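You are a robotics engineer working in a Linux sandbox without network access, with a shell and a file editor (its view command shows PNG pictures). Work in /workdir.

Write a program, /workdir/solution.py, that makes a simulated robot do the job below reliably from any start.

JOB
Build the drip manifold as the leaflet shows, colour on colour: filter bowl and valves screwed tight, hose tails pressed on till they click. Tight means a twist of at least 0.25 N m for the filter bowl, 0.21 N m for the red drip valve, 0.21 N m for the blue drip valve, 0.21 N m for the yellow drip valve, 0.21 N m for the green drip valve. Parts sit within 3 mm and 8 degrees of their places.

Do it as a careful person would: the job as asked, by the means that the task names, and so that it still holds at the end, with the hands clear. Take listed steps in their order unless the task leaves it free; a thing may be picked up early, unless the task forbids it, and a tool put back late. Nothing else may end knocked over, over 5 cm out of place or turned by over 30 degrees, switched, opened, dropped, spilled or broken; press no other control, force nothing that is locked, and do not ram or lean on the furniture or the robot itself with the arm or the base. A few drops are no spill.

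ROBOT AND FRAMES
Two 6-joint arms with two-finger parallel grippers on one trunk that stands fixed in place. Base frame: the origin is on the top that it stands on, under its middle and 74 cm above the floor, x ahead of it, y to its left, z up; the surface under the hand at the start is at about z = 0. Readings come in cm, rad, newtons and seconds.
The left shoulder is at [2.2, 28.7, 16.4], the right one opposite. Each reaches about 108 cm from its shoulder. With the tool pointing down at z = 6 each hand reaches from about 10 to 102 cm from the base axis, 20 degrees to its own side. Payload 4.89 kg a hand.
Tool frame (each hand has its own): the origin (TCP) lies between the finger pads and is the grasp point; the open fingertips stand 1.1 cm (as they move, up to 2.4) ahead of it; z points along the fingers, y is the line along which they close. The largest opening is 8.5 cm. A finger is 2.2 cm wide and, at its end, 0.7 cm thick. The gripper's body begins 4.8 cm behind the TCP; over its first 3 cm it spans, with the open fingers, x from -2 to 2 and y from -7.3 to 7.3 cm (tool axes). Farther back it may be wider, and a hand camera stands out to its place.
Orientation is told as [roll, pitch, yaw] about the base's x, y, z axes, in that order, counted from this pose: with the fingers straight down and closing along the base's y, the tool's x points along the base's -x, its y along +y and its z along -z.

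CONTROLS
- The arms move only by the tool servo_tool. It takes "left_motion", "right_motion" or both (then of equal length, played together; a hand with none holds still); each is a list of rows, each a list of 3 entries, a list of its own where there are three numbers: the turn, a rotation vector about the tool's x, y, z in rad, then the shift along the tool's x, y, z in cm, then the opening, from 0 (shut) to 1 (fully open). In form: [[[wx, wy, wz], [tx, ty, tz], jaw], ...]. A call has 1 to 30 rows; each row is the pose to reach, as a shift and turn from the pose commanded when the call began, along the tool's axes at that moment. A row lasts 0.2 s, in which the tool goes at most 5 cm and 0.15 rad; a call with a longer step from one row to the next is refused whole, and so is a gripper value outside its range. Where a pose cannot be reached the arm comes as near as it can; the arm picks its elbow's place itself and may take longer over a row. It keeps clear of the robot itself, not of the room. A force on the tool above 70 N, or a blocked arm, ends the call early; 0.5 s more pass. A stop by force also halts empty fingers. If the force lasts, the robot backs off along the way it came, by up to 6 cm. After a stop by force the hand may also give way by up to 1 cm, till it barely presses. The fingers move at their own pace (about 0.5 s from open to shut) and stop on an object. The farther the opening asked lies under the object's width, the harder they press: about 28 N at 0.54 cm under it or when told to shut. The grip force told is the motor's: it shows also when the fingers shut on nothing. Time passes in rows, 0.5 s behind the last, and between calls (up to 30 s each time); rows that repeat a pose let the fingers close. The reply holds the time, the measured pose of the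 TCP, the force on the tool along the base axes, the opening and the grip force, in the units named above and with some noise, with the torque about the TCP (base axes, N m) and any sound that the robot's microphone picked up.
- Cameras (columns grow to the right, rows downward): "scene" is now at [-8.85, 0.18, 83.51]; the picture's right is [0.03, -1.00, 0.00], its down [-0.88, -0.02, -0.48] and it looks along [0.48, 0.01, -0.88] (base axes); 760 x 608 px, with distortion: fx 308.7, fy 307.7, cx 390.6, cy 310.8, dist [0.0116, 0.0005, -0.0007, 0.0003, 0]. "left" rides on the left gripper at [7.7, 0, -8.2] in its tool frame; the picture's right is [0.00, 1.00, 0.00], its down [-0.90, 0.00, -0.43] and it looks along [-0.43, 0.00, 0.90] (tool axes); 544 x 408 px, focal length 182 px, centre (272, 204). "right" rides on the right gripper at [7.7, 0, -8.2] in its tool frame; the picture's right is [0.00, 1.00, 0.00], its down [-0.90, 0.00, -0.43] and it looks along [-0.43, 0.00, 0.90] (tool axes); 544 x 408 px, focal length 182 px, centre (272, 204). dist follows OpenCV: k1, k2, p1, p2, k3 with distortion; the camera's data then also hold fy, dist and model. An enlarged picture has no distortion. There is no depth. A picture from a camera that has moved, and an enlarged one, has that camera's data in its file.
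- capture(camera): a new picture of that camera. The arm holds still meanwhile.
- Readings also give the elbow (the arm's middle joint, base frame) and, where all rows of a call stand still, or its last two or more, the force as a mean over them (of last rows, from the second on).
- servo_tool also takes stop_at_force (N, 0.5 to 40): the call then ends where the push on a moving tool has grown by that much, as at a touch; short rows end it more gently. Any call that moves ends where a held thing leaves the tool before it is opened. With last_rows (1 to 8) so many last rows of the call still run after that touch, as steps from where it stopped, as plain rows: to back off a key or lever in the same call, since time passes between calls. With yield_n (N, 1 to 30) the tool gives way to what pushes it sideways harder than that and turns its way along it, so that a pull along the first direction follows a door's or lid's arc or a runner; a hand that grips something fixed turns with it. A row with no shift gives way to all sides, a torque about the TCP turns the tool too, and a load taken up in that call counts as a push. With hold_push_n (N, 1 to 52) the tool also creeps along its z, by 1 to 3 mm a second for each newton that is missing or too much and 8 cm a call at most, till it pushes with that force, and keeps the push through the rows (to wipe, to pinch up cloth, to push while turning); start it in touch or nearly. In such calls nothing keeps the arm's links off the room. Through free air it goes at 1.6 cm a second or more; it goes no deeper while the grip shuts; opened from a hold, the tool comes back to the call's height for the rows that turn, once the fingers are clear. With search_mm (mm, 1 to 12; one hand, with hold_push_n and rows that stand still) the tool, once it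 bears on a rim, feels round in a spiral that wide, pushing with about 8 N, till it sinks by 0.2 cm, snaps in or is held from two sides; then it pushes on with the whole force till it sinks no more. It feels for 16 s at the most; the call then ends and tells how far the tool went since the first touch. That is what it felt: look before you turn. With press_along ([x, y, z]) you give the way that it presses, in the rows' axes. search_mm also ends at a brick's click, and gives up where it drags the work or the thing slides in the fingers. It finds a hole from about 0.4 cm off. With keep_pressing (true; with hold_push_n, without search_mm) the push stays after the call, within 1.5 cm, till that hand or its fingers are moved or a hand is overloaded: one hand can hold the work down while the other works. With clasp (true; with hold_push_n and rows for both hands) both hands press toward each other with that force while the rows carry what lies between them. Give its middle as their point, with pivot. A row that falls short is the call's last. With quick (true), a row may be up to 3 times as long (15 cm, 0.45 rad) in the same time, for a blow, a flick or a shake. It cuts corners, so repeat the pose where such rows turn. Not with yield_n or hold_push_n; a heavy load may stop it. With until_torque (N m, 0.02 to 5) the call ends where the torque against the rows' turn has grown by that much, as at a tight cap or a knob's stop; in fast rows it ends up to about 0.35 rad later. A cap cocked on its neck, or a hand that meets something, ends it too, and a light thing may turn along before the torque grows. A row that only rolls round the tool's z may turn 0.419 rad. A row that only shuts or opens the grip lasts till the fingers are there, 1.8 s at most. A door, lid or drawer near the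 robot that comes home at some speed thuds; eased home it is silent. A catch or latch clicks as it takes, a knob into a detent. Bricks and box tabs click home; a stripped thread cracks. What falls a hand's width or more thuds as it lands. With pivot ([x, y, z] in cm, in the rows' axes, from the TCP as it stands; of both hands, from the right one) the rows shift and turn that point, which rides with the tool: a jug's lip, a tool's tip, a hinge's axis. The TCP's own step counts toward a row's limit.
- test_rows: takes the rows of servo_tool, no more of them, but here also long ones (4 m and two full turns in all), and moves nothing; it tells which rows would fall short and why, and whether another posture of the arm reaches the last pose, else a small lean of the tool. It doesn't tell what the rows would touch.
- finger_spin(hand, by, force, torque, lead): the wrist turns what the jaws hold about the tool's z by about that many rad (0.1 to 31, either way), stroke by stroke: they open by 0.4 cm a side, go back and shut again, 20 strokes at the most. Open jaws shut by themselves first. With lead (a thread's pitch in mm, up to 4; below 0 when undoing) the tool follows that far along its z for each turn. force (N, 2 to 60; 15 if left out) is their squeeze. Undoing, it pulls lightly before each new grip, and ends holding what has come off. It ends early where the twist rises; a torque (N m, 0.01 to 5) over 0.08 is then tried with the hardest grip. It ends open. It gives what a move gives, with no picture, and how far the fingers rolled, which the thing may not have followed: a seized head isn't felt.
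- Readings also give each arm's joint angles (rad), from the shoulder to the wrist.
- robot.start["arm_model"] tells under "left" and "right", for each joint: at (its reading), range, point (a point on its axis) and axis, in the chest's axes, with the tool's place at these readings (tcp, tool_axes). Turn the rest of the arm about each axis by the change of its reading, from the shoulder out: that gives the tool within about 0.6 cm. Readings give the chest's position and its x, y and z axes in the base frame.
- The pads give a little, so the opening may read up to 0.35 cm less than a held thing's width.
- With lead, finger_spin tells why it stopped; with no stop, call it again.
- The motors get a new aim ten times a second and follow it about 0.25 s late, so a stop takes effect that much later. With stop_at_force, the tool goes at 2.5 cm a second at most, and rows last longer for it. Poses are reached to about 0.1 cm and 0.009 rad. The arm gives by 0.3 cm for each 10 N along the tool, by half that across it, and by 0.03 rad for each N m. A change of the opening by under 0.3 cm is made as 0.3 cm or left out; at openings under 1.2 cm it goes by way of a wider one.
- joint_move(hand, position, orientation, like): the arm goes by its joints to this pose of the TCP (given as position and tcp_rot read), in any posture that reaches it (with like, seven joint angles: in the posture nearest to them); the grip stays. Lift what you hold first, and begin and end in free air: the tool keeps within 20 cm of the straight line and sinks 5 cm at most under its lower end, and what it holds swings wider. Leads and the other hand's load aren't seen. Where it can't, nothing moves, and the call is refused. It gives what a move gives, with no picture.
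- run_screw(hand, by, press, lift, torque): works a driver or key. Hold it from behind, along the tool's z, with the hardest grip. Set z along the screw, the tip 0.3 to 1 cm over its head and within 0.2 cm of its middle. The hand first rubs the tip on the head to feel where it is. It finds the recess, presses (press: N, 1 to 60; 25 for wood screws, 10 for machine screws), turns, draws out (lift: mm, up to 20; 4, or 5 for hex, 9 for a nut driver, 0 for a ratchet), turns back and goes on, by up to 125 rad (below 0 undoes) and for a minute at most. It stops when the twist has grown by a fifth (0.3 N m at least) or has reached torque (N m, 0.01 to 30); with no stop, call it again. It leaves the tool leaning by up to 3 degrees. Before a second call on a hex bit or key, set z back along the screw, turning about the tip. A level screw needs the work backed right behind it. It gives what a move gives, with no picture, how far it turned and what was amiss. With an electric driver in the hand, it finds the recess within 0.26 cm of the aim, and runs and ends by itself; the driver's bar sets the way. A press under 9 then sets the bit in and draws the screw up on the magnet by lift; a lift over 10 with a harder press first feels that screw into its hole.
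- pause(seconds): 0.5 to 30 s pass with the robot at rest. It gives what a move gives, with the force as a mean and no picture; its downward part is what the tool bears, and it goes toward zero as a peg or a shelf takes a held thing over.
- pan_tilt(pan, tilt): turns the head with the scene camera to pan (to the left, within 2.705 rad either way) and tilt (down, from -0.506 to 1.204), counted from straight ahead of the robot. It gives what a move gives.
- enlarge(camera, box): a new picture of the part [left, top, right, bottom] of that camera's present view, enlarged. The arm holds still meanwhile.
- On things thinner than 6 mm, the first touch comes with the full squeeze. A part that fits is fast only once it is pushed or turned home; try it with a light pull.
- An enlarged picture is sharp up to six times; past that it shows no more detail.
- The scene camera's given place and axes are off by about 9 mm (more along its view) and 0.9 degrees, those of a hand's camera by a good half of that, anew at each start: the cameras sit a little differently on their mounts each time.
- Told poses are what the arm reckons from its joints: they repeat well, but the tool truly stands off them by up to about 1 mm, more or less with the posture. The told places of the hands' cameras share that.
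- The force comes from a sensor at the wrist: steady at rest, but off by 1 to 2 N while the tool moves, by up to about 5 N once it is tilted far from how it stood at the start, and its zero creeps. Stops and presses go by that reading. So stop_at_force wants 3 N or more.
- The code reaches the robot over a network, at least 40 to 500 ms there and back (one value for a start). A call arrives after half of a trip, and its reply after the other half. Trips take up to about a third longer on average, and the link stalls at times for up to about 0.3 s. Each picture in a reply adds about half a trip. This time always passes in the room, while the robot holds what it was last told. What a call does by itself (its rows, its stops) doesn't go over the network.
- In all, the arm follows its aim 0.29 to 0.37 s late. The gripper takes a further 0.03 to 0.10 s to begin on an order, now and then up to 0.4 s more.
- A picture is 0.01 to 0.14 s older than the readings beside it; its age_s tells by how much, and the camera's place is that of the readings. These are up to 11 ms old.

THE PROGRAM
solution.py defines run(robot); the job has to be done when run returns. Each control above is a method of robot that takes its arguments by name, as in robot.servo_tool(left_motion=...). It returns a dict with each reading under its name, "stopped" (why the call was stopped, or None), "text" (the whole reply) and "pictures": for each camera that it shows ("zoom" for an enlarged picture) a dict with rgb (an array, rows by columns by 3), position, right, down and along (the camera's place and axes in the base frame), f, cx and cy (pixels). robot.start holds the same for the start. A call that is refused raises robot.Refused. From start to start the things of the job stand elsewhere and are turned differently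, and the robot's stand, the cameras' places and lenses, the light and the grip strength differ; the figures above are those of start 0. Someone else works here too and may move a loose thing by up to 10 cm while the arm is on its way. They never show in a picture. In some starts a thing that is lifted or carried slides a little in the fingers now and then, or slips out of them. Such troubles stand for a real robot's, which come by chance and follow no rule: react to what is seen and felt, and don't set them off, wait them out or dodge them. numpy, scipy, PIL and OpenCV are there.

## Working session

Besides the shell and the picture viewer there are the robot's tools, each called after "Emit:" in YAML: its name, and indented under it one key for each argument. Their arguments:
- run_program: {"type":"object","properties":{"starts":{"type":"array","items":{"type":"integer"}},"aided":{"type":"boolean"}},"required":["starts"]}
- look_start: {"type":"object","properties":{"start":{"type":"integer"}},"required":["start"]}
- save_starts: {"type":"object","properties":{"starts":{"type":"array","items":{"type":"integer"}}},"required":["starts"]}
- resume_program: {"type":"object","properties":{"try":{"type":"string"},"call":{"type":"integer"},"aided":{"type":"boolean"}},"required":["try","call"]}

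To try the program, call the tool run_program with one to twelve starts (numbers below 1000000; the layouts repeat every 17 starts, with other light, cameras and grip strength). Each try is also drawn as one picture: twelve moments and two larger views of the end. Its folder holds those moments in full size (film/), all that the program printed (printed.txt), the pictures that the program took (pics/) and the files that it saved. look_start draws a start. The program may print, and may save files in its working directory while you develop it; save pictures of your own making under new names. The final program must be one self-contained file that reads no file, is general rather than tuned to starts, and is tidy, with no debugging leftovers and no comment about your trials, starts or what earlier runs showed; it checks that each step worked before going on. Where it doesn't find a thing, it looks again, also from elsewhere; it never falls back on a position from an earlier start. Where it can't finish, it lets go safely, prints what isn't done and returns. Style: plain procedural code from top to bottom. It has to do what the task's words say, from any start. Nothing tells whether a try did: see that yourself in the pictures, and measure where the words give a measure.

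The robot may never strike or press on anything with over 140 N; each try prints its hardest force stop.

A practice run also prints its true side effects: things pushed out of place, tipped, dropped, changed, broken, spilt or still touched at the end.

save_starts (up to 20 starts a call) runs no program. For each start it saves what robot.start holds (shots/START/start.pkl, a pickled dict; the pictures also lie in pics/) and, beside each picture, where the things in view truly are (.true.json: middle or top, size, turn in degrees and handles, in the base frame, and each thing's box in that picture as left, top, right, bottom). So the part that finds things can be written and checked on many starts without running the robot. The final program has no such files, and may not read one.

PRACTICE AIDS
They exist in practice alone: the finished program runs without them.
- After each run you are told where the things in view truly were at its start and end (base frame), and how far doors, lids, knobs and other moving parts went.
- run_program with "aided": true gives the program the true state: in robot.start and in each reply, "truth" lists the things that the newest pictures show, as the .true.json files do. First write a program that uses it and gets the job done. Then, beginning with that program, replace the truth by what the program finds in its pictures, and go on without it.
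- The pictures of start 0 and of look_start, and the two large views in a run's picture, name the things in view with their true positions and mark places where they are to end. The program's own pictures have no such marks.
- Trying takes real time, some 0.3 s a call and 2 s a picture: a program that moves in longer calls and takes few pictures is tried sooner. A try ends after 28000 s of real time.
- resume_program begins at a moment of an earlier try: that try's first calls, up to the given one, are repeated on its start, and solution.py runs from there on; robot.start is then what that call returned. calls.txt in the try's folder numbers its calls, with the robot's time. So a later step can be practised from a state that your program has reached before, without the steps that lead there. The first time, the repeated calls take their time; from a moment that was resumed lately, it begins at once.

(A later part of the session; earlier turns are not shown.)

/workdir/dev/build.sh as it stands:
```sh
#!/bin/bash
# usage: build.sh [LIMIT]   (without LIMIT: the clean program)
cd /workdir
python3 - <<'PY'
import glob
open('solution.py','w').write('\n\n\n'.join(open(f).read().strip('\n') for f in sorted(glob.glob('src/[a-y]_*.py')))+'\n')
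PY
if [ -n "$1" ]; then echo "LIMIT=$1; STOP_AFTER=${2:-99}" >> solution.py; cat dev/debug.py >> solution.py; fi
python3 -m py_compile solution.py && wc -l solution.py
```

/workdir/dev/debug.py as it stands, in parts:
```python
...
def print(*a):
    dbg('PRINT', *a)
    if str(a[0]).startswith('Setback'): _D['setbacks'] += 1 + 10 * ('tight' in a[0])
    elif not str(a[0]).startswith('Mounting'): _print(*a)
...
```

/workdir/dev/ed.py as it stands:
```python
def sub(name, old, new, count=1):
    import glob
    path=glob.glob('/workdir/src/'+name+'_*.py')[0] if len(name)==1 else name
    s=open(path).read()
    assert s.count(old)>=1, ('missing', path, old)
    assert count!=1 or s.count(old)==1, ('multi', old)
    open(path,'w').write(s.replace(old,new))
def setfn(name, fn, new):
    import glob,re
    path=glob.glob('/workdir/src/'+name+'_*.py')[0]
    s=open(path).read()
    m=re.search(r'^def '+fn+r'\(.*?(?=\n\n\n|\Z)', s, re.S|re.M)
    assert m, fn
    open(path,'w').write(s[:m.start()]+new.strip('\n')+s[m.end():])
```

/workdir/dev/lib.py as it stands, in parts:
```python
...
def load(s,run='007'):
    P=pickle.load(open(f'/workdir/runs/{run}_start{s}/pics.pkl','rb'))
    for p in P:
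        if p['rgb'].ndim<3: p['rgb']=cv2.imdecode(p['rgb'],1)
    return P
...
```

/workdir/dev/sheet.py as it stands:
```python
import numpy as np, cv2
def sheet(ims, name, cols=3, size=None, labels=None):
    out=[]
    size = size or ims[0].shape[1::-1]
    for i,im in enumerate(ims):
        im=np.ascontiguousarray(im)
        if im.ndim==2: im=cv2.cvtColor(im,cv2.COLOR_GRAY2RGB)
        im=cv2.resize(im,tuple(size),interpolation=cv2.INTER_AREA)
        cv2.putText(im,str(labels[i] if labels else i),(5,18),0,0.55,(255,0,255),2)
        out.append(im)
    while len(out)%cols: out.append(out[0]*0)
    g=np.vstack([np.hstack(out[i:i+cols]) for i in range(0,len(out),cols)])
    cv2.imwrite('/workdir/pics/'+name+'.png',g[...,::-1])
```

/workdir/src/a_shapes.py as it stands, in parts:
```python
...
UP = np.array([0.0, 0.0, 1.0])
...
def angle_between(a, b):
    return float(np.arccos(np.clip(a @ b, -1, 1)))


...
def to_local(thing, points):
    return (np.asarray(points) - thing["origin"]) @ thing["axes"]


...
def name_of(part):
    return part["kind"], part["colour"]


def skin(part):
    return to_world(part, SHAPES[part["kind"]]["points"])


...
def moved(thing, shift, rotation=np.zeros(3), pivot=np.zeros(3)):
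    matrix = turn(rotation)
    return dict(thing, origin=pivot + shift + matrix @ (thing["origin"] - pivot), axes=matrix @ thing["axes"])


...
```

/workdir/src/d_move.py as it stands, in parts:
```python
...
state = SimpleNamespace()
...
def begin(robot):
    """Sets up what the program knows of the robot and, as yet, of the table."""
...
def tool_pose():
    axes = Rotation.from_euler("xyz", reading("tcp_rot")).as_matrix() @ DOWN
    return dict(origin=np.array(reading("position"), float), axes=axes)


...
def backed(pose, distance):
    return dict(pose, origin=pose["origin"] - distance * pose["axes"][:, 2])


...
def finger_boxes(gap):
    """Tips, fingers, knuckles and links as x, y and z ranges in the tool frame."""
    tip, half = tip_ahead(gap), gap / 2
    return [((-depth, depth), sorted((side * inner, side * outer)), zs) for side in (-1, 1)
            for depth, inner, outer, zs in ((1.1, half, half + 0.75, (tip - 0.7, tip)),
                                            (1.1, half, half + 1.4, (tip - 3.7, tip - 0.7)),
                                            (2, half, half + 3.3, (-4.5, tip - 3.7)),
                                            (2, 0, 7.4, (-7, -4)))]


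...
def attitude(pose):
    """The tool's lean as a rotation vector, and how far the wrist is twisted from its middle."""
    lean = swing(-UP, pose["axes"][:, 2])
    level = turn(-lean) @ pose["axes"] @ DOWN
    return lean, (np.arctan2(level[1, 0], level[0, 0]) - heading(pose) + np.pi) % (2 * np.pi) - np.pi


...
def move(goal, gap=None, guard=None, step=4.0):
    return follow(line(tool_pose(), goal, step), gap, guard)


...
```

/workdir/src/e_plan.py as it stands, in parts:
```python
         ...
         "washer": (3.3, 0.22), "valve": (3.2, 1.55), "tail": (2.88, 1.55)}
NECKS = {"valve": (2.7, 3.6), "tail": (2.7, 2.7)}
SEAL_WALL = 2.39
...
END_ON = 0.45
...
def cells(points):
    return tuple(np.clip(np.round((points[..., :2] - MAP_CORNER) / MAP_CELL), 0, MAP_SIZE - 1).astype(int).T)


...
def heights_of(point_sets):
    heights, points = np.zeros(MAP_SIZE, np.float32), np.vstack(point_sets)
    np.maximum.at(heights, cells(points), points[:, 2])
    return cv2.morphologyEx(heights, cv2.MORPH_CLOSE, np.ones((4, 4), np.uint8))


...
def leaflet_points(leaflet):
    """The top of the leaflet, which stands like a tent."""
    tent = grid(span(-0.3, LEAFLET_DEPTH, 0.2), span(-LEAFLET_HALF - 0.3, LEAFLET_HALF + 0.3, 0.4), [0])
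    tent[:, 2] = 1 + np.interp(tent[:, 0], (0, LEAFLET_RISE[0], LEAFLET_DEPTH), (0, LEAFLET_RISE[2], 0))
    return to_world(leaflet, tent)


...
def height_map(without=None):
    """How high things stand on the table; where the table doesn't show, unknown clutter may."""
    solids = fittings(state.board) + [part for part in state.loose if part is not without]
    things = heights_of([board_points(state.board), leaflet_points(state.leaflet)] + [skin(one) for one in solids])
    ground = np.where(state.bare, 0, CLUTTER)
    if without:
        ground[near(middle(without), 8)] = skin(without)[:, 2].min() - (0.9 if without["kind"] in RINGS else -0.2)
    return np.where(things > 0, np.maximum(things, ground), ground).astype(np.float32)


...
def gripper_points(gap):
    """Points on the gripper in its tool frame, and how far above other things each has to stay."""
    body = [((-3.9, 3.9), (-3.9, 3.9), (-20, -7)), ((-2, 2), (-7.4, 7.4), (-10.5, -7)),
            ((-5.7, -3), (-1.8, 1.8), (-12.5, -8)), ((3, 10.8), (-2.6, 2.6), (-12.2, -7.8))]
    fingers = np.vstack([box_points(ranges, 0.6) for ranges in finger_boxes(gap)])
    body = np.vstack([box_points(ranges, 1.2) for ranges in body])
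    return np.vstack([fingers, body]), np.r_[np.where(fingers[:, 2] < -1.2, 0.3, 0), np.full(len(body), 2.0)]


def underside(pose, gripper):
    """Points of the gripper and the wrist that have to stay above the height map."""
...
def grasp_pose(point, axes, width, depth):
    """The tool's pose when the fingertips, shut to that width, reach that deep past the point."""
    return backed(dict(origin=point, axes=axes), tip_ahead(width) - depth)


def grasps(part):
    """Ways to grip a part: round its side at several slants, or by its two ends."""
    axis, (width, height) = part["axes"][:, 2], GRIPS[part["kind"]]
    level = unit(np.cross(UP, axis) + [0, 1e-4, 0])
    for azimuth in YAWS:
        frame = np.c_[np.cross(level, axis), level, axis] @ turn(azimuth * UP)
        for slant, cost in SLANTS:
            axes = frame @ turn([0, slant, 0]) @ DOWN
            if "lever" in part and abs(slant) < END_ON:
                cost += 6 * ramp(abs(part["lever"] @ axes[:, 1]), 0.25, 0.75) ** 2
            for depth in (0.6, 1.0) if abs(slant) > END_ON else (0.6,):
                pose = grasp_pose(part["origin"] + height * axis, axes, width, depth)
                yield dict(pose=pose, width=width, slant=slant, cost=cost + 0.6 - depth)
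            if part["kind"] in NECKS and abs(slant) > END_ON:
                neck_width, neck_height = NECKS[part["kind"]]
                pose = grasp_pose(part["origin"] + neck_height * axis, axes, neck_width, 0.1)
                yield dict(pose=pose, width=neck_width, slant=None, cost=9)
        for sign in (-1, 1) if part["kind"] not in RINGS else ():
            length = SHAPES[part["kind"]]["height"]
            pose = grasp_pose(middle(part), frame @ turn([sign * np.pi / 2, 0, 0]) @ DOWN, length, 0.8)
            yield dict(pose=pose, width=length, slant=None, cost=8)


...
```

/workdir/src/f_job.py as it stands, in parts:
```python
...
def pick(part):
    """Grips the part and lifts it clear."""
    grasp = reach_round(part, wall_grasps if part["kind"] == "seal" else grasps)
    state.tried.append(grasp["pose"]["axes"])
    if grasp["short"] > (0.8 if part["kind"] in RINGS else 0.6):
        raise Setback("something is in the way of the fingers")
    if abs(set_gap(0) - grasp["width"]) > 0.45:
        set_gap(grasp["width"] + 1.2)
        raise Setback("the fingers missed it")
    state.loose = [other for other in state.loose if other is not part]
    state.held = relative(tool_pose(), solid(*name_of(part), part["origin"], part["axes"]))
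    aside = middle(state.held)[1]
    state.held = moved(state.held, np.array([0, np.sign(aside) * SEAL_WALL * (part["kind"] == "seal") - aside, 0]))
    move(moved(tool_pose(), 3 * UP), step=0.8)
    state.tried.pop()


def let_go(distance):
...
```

View /workdir/pics/a.png

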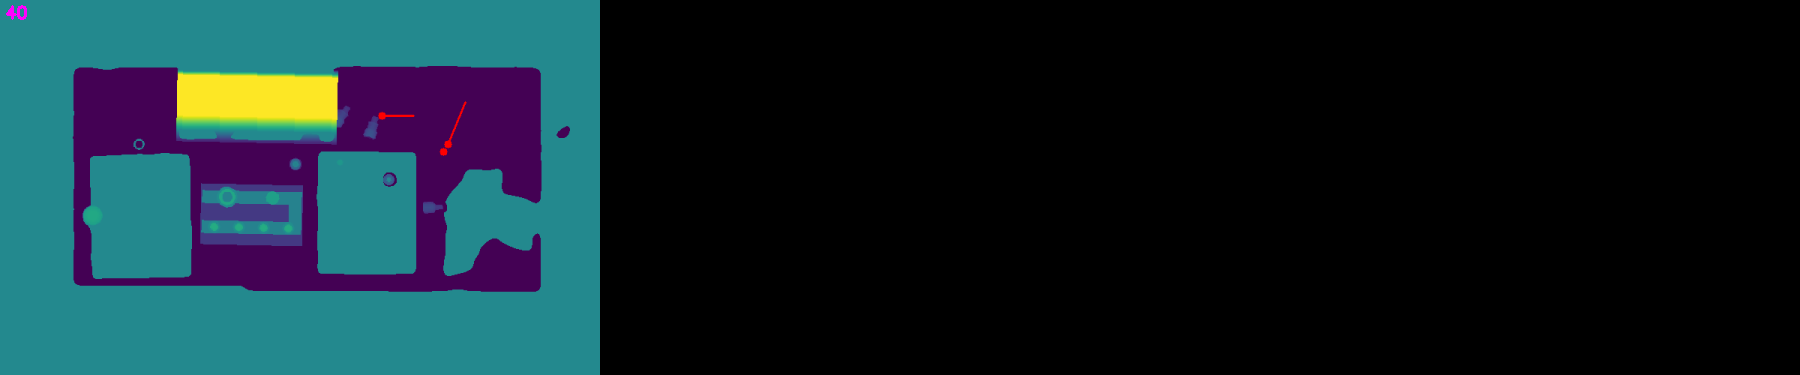

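```bash
cd /workdir && cat > dev/t30.py <<'EOF'
from lib import *
P=load(40,'009')[:12]
sheet([p['rgb'] for p in P if p['cam']=='right'][:6],'a',3,(600,450),list(range(6)))
EOF
python3 dev/t30.py; cat shots/6/pics/000_scene.true.json | python3 -c "
import json,sys
d=json.load(sys.stdin)
for t in (d if isinstance(d,list) else d['things']):
    if 'leaf' in t['name'] or 'drip v' in t['name']: print(t)"
```

```text
{'name': 'red drip valve', 'centre': [46.5, -11.0, 3.8], 'size': [3.2, 3.4, 5.8], 'yaw': 16.0, 'tilt': 0, 'foot_top_z': [0.9, 6.7], 'box': [454, 289, 469, 307]}
{'name': 'blue drip valve', 'centre': [45.9, 0.9, 2.9], 'size': [3.2, 3.4, 5.8], 'yaw': -49.0, 'tilt': 0, 'foot_top_z': [0.0, 5.8], 'box': [412, 287, 423, 306]}
{'name': 'yellow drip valve', 'centre': [55.9, -19.5, 1.4], 'size': [3.2, 3.4, 5.8], 'yaw': 62.0, 'tilt': 97, 'foot_top_z': [-1.2, 4.0], 'box': [483, 270, 497, 288]}
{'name': 'green drip valve', 'centre': [59.0, -11.3, 1.4], 'size': [3.2, 3.4, 5.8], 'yaw': 42.0, 'tilt': 98, 'foot_top_z': [-1.2, 4.1], 'box': [458, 260, 471, 276]}
{'name': 'manifold leaflet', 'centre': [61.7, 11.2, 13.3], 'size': [42.0, 19.3, 26.5], 'yaw': -91.0, 'tilt': 0, 'foot_top_z': [0.0, 26.5], 'box': [312, 163, 476, 288]}
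```

View /workdir/pics/a.png

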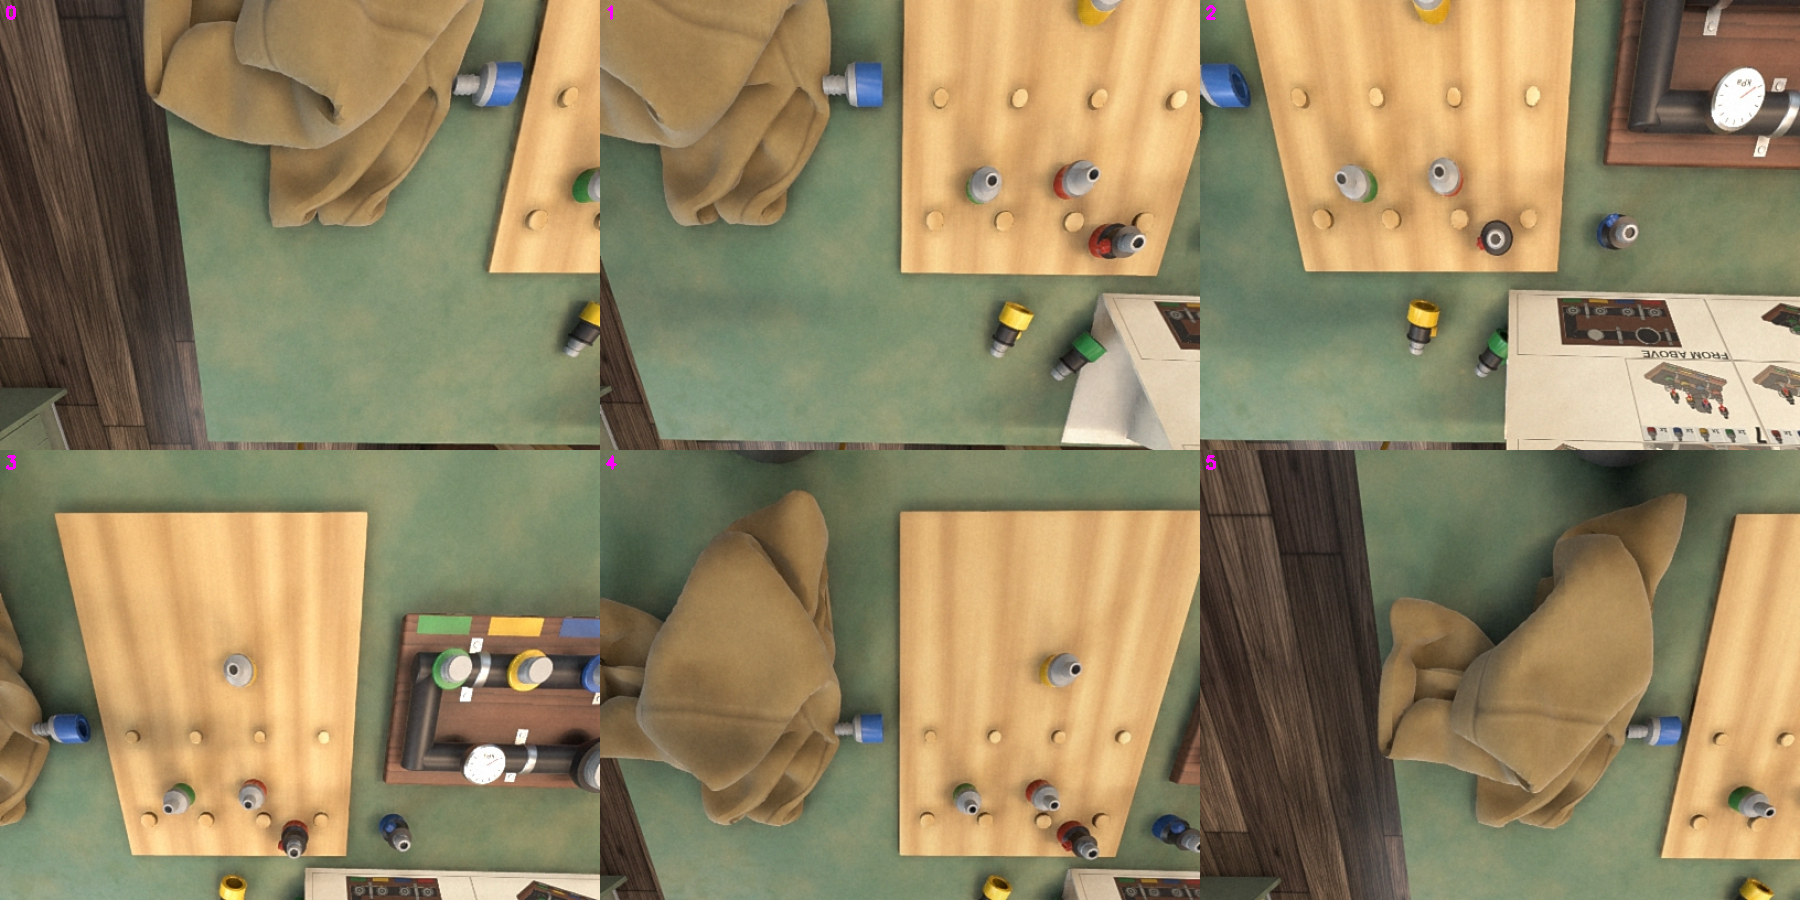

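```bash
cd /workdir && python3 - <<'EOF'
import sys; sys.path.insert(0,'dev')
from ed import *
sub('d','''                                            (2, 0, 7.4, (-7, -4)))]''','''                                            (2, 0, 5.3 + 0.5 * half, (-6, -4.3)),
                                            (2, 0, 6.4 + 0.24 * half, (-7, -6)))]''')
sub('e','''NECKS = {"valve": (2.7, 3.6), "tail": (2.7, 2.7)}''','''NECKS = {"valve": ((2.7, 3.6), (1.6, 5.2)), "tail": ((2.7, 2.7), (1.14, 4.4))}''')
sub('e','''            if part["kind"] in NECKS and abs(slant) > END_ON:
                neck_width, neck_height = NECKS[part["kind"]]
                pose = grasp_pose(part["origin"] + neck_height * axis, axes, neck_width, 0.1)
                yield dict(pose=pose, width=neck_width, slant=None, cost=9)
''','''            for neck_width, neck_height in NECKS.get(part["kind"], ()) if abs(slant) > END_ON else ():
                pose = grasp_pose(part["origin"] + neck_height * axis, axes, neck_width, 0.2)
                yield dict(pose=pose, width=neck_width, slant=None, cost=9)
''')
sub('e','''((-2, 2), (-7.4, 7.4), (-10.5, -7)),''','''((-2, 2), (-7, 7), (-10.5, -7)),''')
EOF
cat > dev/t31.py <<'EOF'
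from lib import *
start=pickle.load(open('shots/0/start.pkl','rb')); W=pickle.load(open('dev/w10.pkl','rb'))
begin(SimpleNamespace(start=start)); state.board,state.leaflet,state.loose,state.bare=W[40]; state.hand='right'
part=[p for p in state.loose if name_of(p)==('valve','green')][0]
print(to_local(state.leaflet,part['origin']), part['axes'][:,2])
h=height_map(without=part); out=[]
for o in grasps(part):
    if o['pose']['axes'][2,2]>-0.49: continue
    g=gripper_points(o['width']+1.2); pts=underside(o['pose'],g); bad=pts[:,2]<=h[cells(pts)]
    loc=to_local(state.leaflet,pts); lean,tw=attitude(o['pose'])
    if abs(tw)>2.8: continue
    i=np.flatnonzero(bad)
    out.append((bad.sum(),o['width'],round(angle_between(-o['pose']['axes'][:,2],part['axes'][:,2]),2),lean.round(2),round(tw,2),(loc[:,1].max()+21).round(2),[(g[0][j].round(1) if j<len(g[0]) else 'wrist',pts[j].round(1)) for j in i[:1]]))
for o in sorted(out,key=lambda o:o[0])[:20]: print(*o)
EOF
python3 dev/t31.py; python3 dev/t9.py 40
```

```text
[  4.942 -20.93    1.369] [ 0.798 -0.589 -0.13 ]
4 1.6 1.17 [0.52 0.28 0.  ] -0.66 -0.18 [(array([-1.1, -2.2,  2.4]), array([ 60.2, -14.8,  -0.1]))]
7 1.6 1.0 [0.61 0.42 0.  ] -0.6 -0.59 [(array([-1.1, -2.2,  2. ]), array([ 60.2, -14.9,   0.1]))]
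9 1.6 1.35 [0.42 0.13 0.  ] -0.72 0.43 [(array([-1.1, -2.2,  2.4]), array([ 60.2, -14.9,   0.1]))]
9 1.6 1.35 [0.42 0.13 0.  ] 2.42 0.27 [(array([-2. , -4.7, -2.4]), array([ 62.5, -10. ,   6.9]))]
11 1.6 0.87 [0.68 0.54 0.  ] -0.57 -0.8 [(array([-1.1, -2.2,  1.7]), array([ 60.4, -15. ,   0.2]))]
12 1.6 1.69 [ 0.41 -0.31  0.  ] -0.83 1.56 [(array([-1.1, -2.2,  2.4]), array([ 60.3, -14.8,  -0.1]))]
12 1.6 1.69 [ 0.41 -0.31  0.  ] 2.31 0.06 [(array([-2. , -4.7, -1.9]), array([ 60.6, -10. ,   6.8]))]
13 1.6 1.57 [ 0.49 -0.22  0.  ] -0.75 0.27 [(array([-1.1, -2.2,  2. ]), array([ 60.3, -14.9,   0.1]))]
13 1.6 1.57 [ 0.49 -0.22  0.  ] 2.39 -0.3 [(array([-1.1,  2.2,  2.4]), array([ 58.6, -13.5,   0.1]))]
15 1.6 1.2 [0.5  0.25 0.  ] 2.47 -0.11 [(array([-2. , -4.7, -1.3]), array([ 62.8, -10. ,   6. ]))]
16 1.6 1.35 [ 0.63 -0.03  0.  ] -0.63 -0.86 [(array([-1.1, -2.2,  1.7]), array([ 60.3, -15. ,   0.2]))]
16 1.6 1.35 [ 0.63 -0.03  0.  ] 2.51 -0.86 [(array([-0.6,  2.2,  2.4]), array([ 59. , -13.8,   0.1]))]
18 1.6 0.87 [0.49 0.67 0.  ] -0.71 0.19 [(array([ 1.4,  4.7, -1.3]), array([ 64.8, -10. ,   4.3]))]
21 1.6 1.17 [0.73 0.13 0.  ] -0.54 -1.0 [(array([-1.1, -2.2,  1.7]), array([ 60.4, -14.9,  -0. ]))]
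22 1.6 1.2 [0.71 0.11 0.  ] 2.58 -0.98 [(array([0. , 1.8, 2.4]), array([ 59.7, -13.8,   0.2]))]
25 1.6 0.77 [0.73 0.63 0.  ] -0.54 -0.88 [(array([-1.1, -2.2,  1.7]), array([ 60.3, -15. ,   0.1]))]
29 1.6 1.0 [0.81 0.29 0.  ] -0.47 -1.12 [(array([-1.1, -2.2,  1.7]), array([ 60.5, -14.8,  -0.2]))]
31 1.6 1.0 [0.42 0.56 0.  ] -0.73 0.49 [(array([ 0.9,  4.7, -1.3]), array([ 64.8, -10. ,   4.1]))]
32 1.6 1.1 [0.56 0.34 0.  ] 2.51 -0.35 [(array([0.6, 2.2, 2.4]), array([ 59.7, -14.5,   0.2]))]
36 2.7 1.2 [0.71 0.11 0.  ] 2.57 0.27 [(array([-1.1, -2.7,  1.5]), array([ 60.1, -10. ,   3.6]))]
40 6 8 gv FAIL there is no room to grip it | yv -0.77w3.2/0.94/c4.5 ->(59,-21,t0.17) 0w3.2/0.00/c0.0 | bt -1.57w2.88/0.03/c5.8 ->(50,-39,t1.57) 1.1w2.88/0.47/c4.2 ->(50,-39,t0.17) 0w2.88/0.00/c0.0
```

```bash
cd /workdir && python3 - <<'EOF'
import sys; sys.path.insert(0,'dev')
from ed import *
sub('e','(1.6, 5.2)','(1.6, 5.05)')
sub('e','(1.14, 4.4)','(1.14, 4.3)')
sub('e','''                pose = grasp_pose(part["origin"] + neck_height * axis, axes, neck_width, 0.2)
                yield dict(pose=pose, width=neck_width, slant=None, cost=9)
''','''                for depth in (0.3, -0.1):
                    pose = grasp_pose(part["origin"] + neck_height * axis, axes, neck_width, depth)
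                    yield dict(pose=pose, width=neck_width, slant=None, cost=12 - neck_width - 3 * depth)
''')
sub('e','else -0.2)','else -0.1)')
EOF
python3 dev/t31.py | head -12; python3 dev/t9.py 40
```

```text
[  4.942 -20.93    1.369] [ 0.798 -0.589 -0.13 ]
0 1.6 1.17 [0.52 0.28 0.  ] -0.66 -0.24 []
0 1.6 1.57 [ 0.49 -0.22  0.  ] -0.75 0.21 []
0 1.6 1.57 [ 0.49 -0.22  0.  ] 2.39 -0.36 []
1 1.6 1.0 [0.61 0.42 0.  ] -0.6 -0.66 [(array([-1.1, -2.2,  2.4]), array([ 60.1, -14.8,   0. ]))]
2 1.6 1.69 [ 0.41 -0.31  0.  ] -0.83 1.52 [(array([ 2. ,  4.7, -1.9]), array([ 60.4, -10. ,   7.1]))]
2 1.6 1.69 [ 0.41 -0.31  0.  ] 2.31 0.02 [(array([-2. , -4.7, -1.9]), array([ 60.4, -10. ,   7.1]))]
3 1.6 0.87 [0.68 0.54 0.  ] -0.57 -0.89 [(array([-1.1, -2.2,  2.4]), array([ 60. , -14.7,  -0.1]))]
3 1.6 1.35 [ 0.63 -0.03  0.  ] -0.63 -0.95 [(array([-1.1, -2.2,  2.4]), array([ 60.2, -14.7,  -0.1]))]
3 1.6 1.35 [ 0.63 -0.03  0.  ] 2.51 -0.95 [(array([0.6, 2.2, 2.4]), array([ 59.8, -14.4,   0.1]))]
4 1.6 1.0 [0.61 0.42 0.  ] -0.61 -0.45 [(array([-1.1, -2.2,  2. ]), array([ 60.1, -14.7,   0. ]))]
4 1.6 1.17 [0.52 0.28 0.  ] -0.66 -0.05 [(array([-1.1, -2.2,  2.4]), array([ 60. , -14.7,  -0.1]))]
40 6 11 gv Nonew1.6/0.54/c18.9 ->(59,-30,t1.57) 1.1w3.2/0.47/c3.8 ->(59,-30,t0.17) 0w3.2/0.00/c0.0 | yv -0.77w3.2/0.94/c4.5 ->(59,-18,t0.17) 0w3.2/0.00/c0.0 | bt -1.57w2.88/0.03/c5.8 ->(50,-39,t1.57) 1.1w2.88/0.47/c3.8 ->(50,-39,t0.17) 0w2.88/0.00/c0.0
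```

```bash
cd /workdir && python3 - <<'EOF'
import sys; sys.path.insert(0,'dev')
from ed import *
sub('e','for depth in (0.3, -0.1):','for depth in (0.3, 0.1 - 0.55 * abs(np.cos(slant))):')
sub('f','''    move(moved(tool_pose(), 3 * UP), step=0.8)
''','''    move(moved(tool_pose(), 3 * UP), step=0.8)
    if heights_of([leaflet_points(state.leaflet)])[cells(skin(part))].any():
        move(backed(tool_pose(), 7), step=1)
''')
EOF
python3 dev/t9.py 40 46 47; dev/build.sh 3400
```

```text
40 6 13 gv Nonew1.6/0.74/c14.7 ->(62,-30,t0.17) 0w3.2/0.00/c0.0 | yv -0.77w3.2/0.94/c4.5 ->(59,-18,t0.17) 0w3.2/0.00/c0.0 | bt -1.57w2.88/0.03/c5.8 ->(50,-39,t1.57) 1.1w2.88/0.47/c3.8 ->(50,-39,t0.17) 0w2.88/0.00/c0.0
46 12 11 yv -1.69w3.2/0.00/c5.7 ->(53,-51,t1.57) 1.1w3.2/0.47/c3.8 ->(53,-51,t0.17) 0w3.2/0.00/c0.0 | bv Nonew5.8/0.12/c8.9 ->(59,-36,t1.57) 1.1w3.2/0.47/c3.7 ->(59,-36,t0.17) 0w3.2/0.00/c0.0
47 13 15 gv -0.77w3.2/0.91/c4.4 ->(59,-30,t0.17) 0w3.2/0.00/c0.0 | yv 1.1w3.2/0.54/c4.3 ->(56,-45,t0.17) 0w3.2/0.00/c0.0 | bv -1.57w3.2/0.12/c6.0 ->(59,-24,t1.57) 1.1w3.2/0.47/c3.8 ->(59,-24,t0.17) 0w3.2/0.00/c0.0 | bt -1.57w2.88/0.02/c5.7 ->(53,-48,t1.57) 1.1w2.88/0.47/c3.8 ->(53,-48,t0.17) 0w2.88/0.00/c0.0
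1699 solution.py
```

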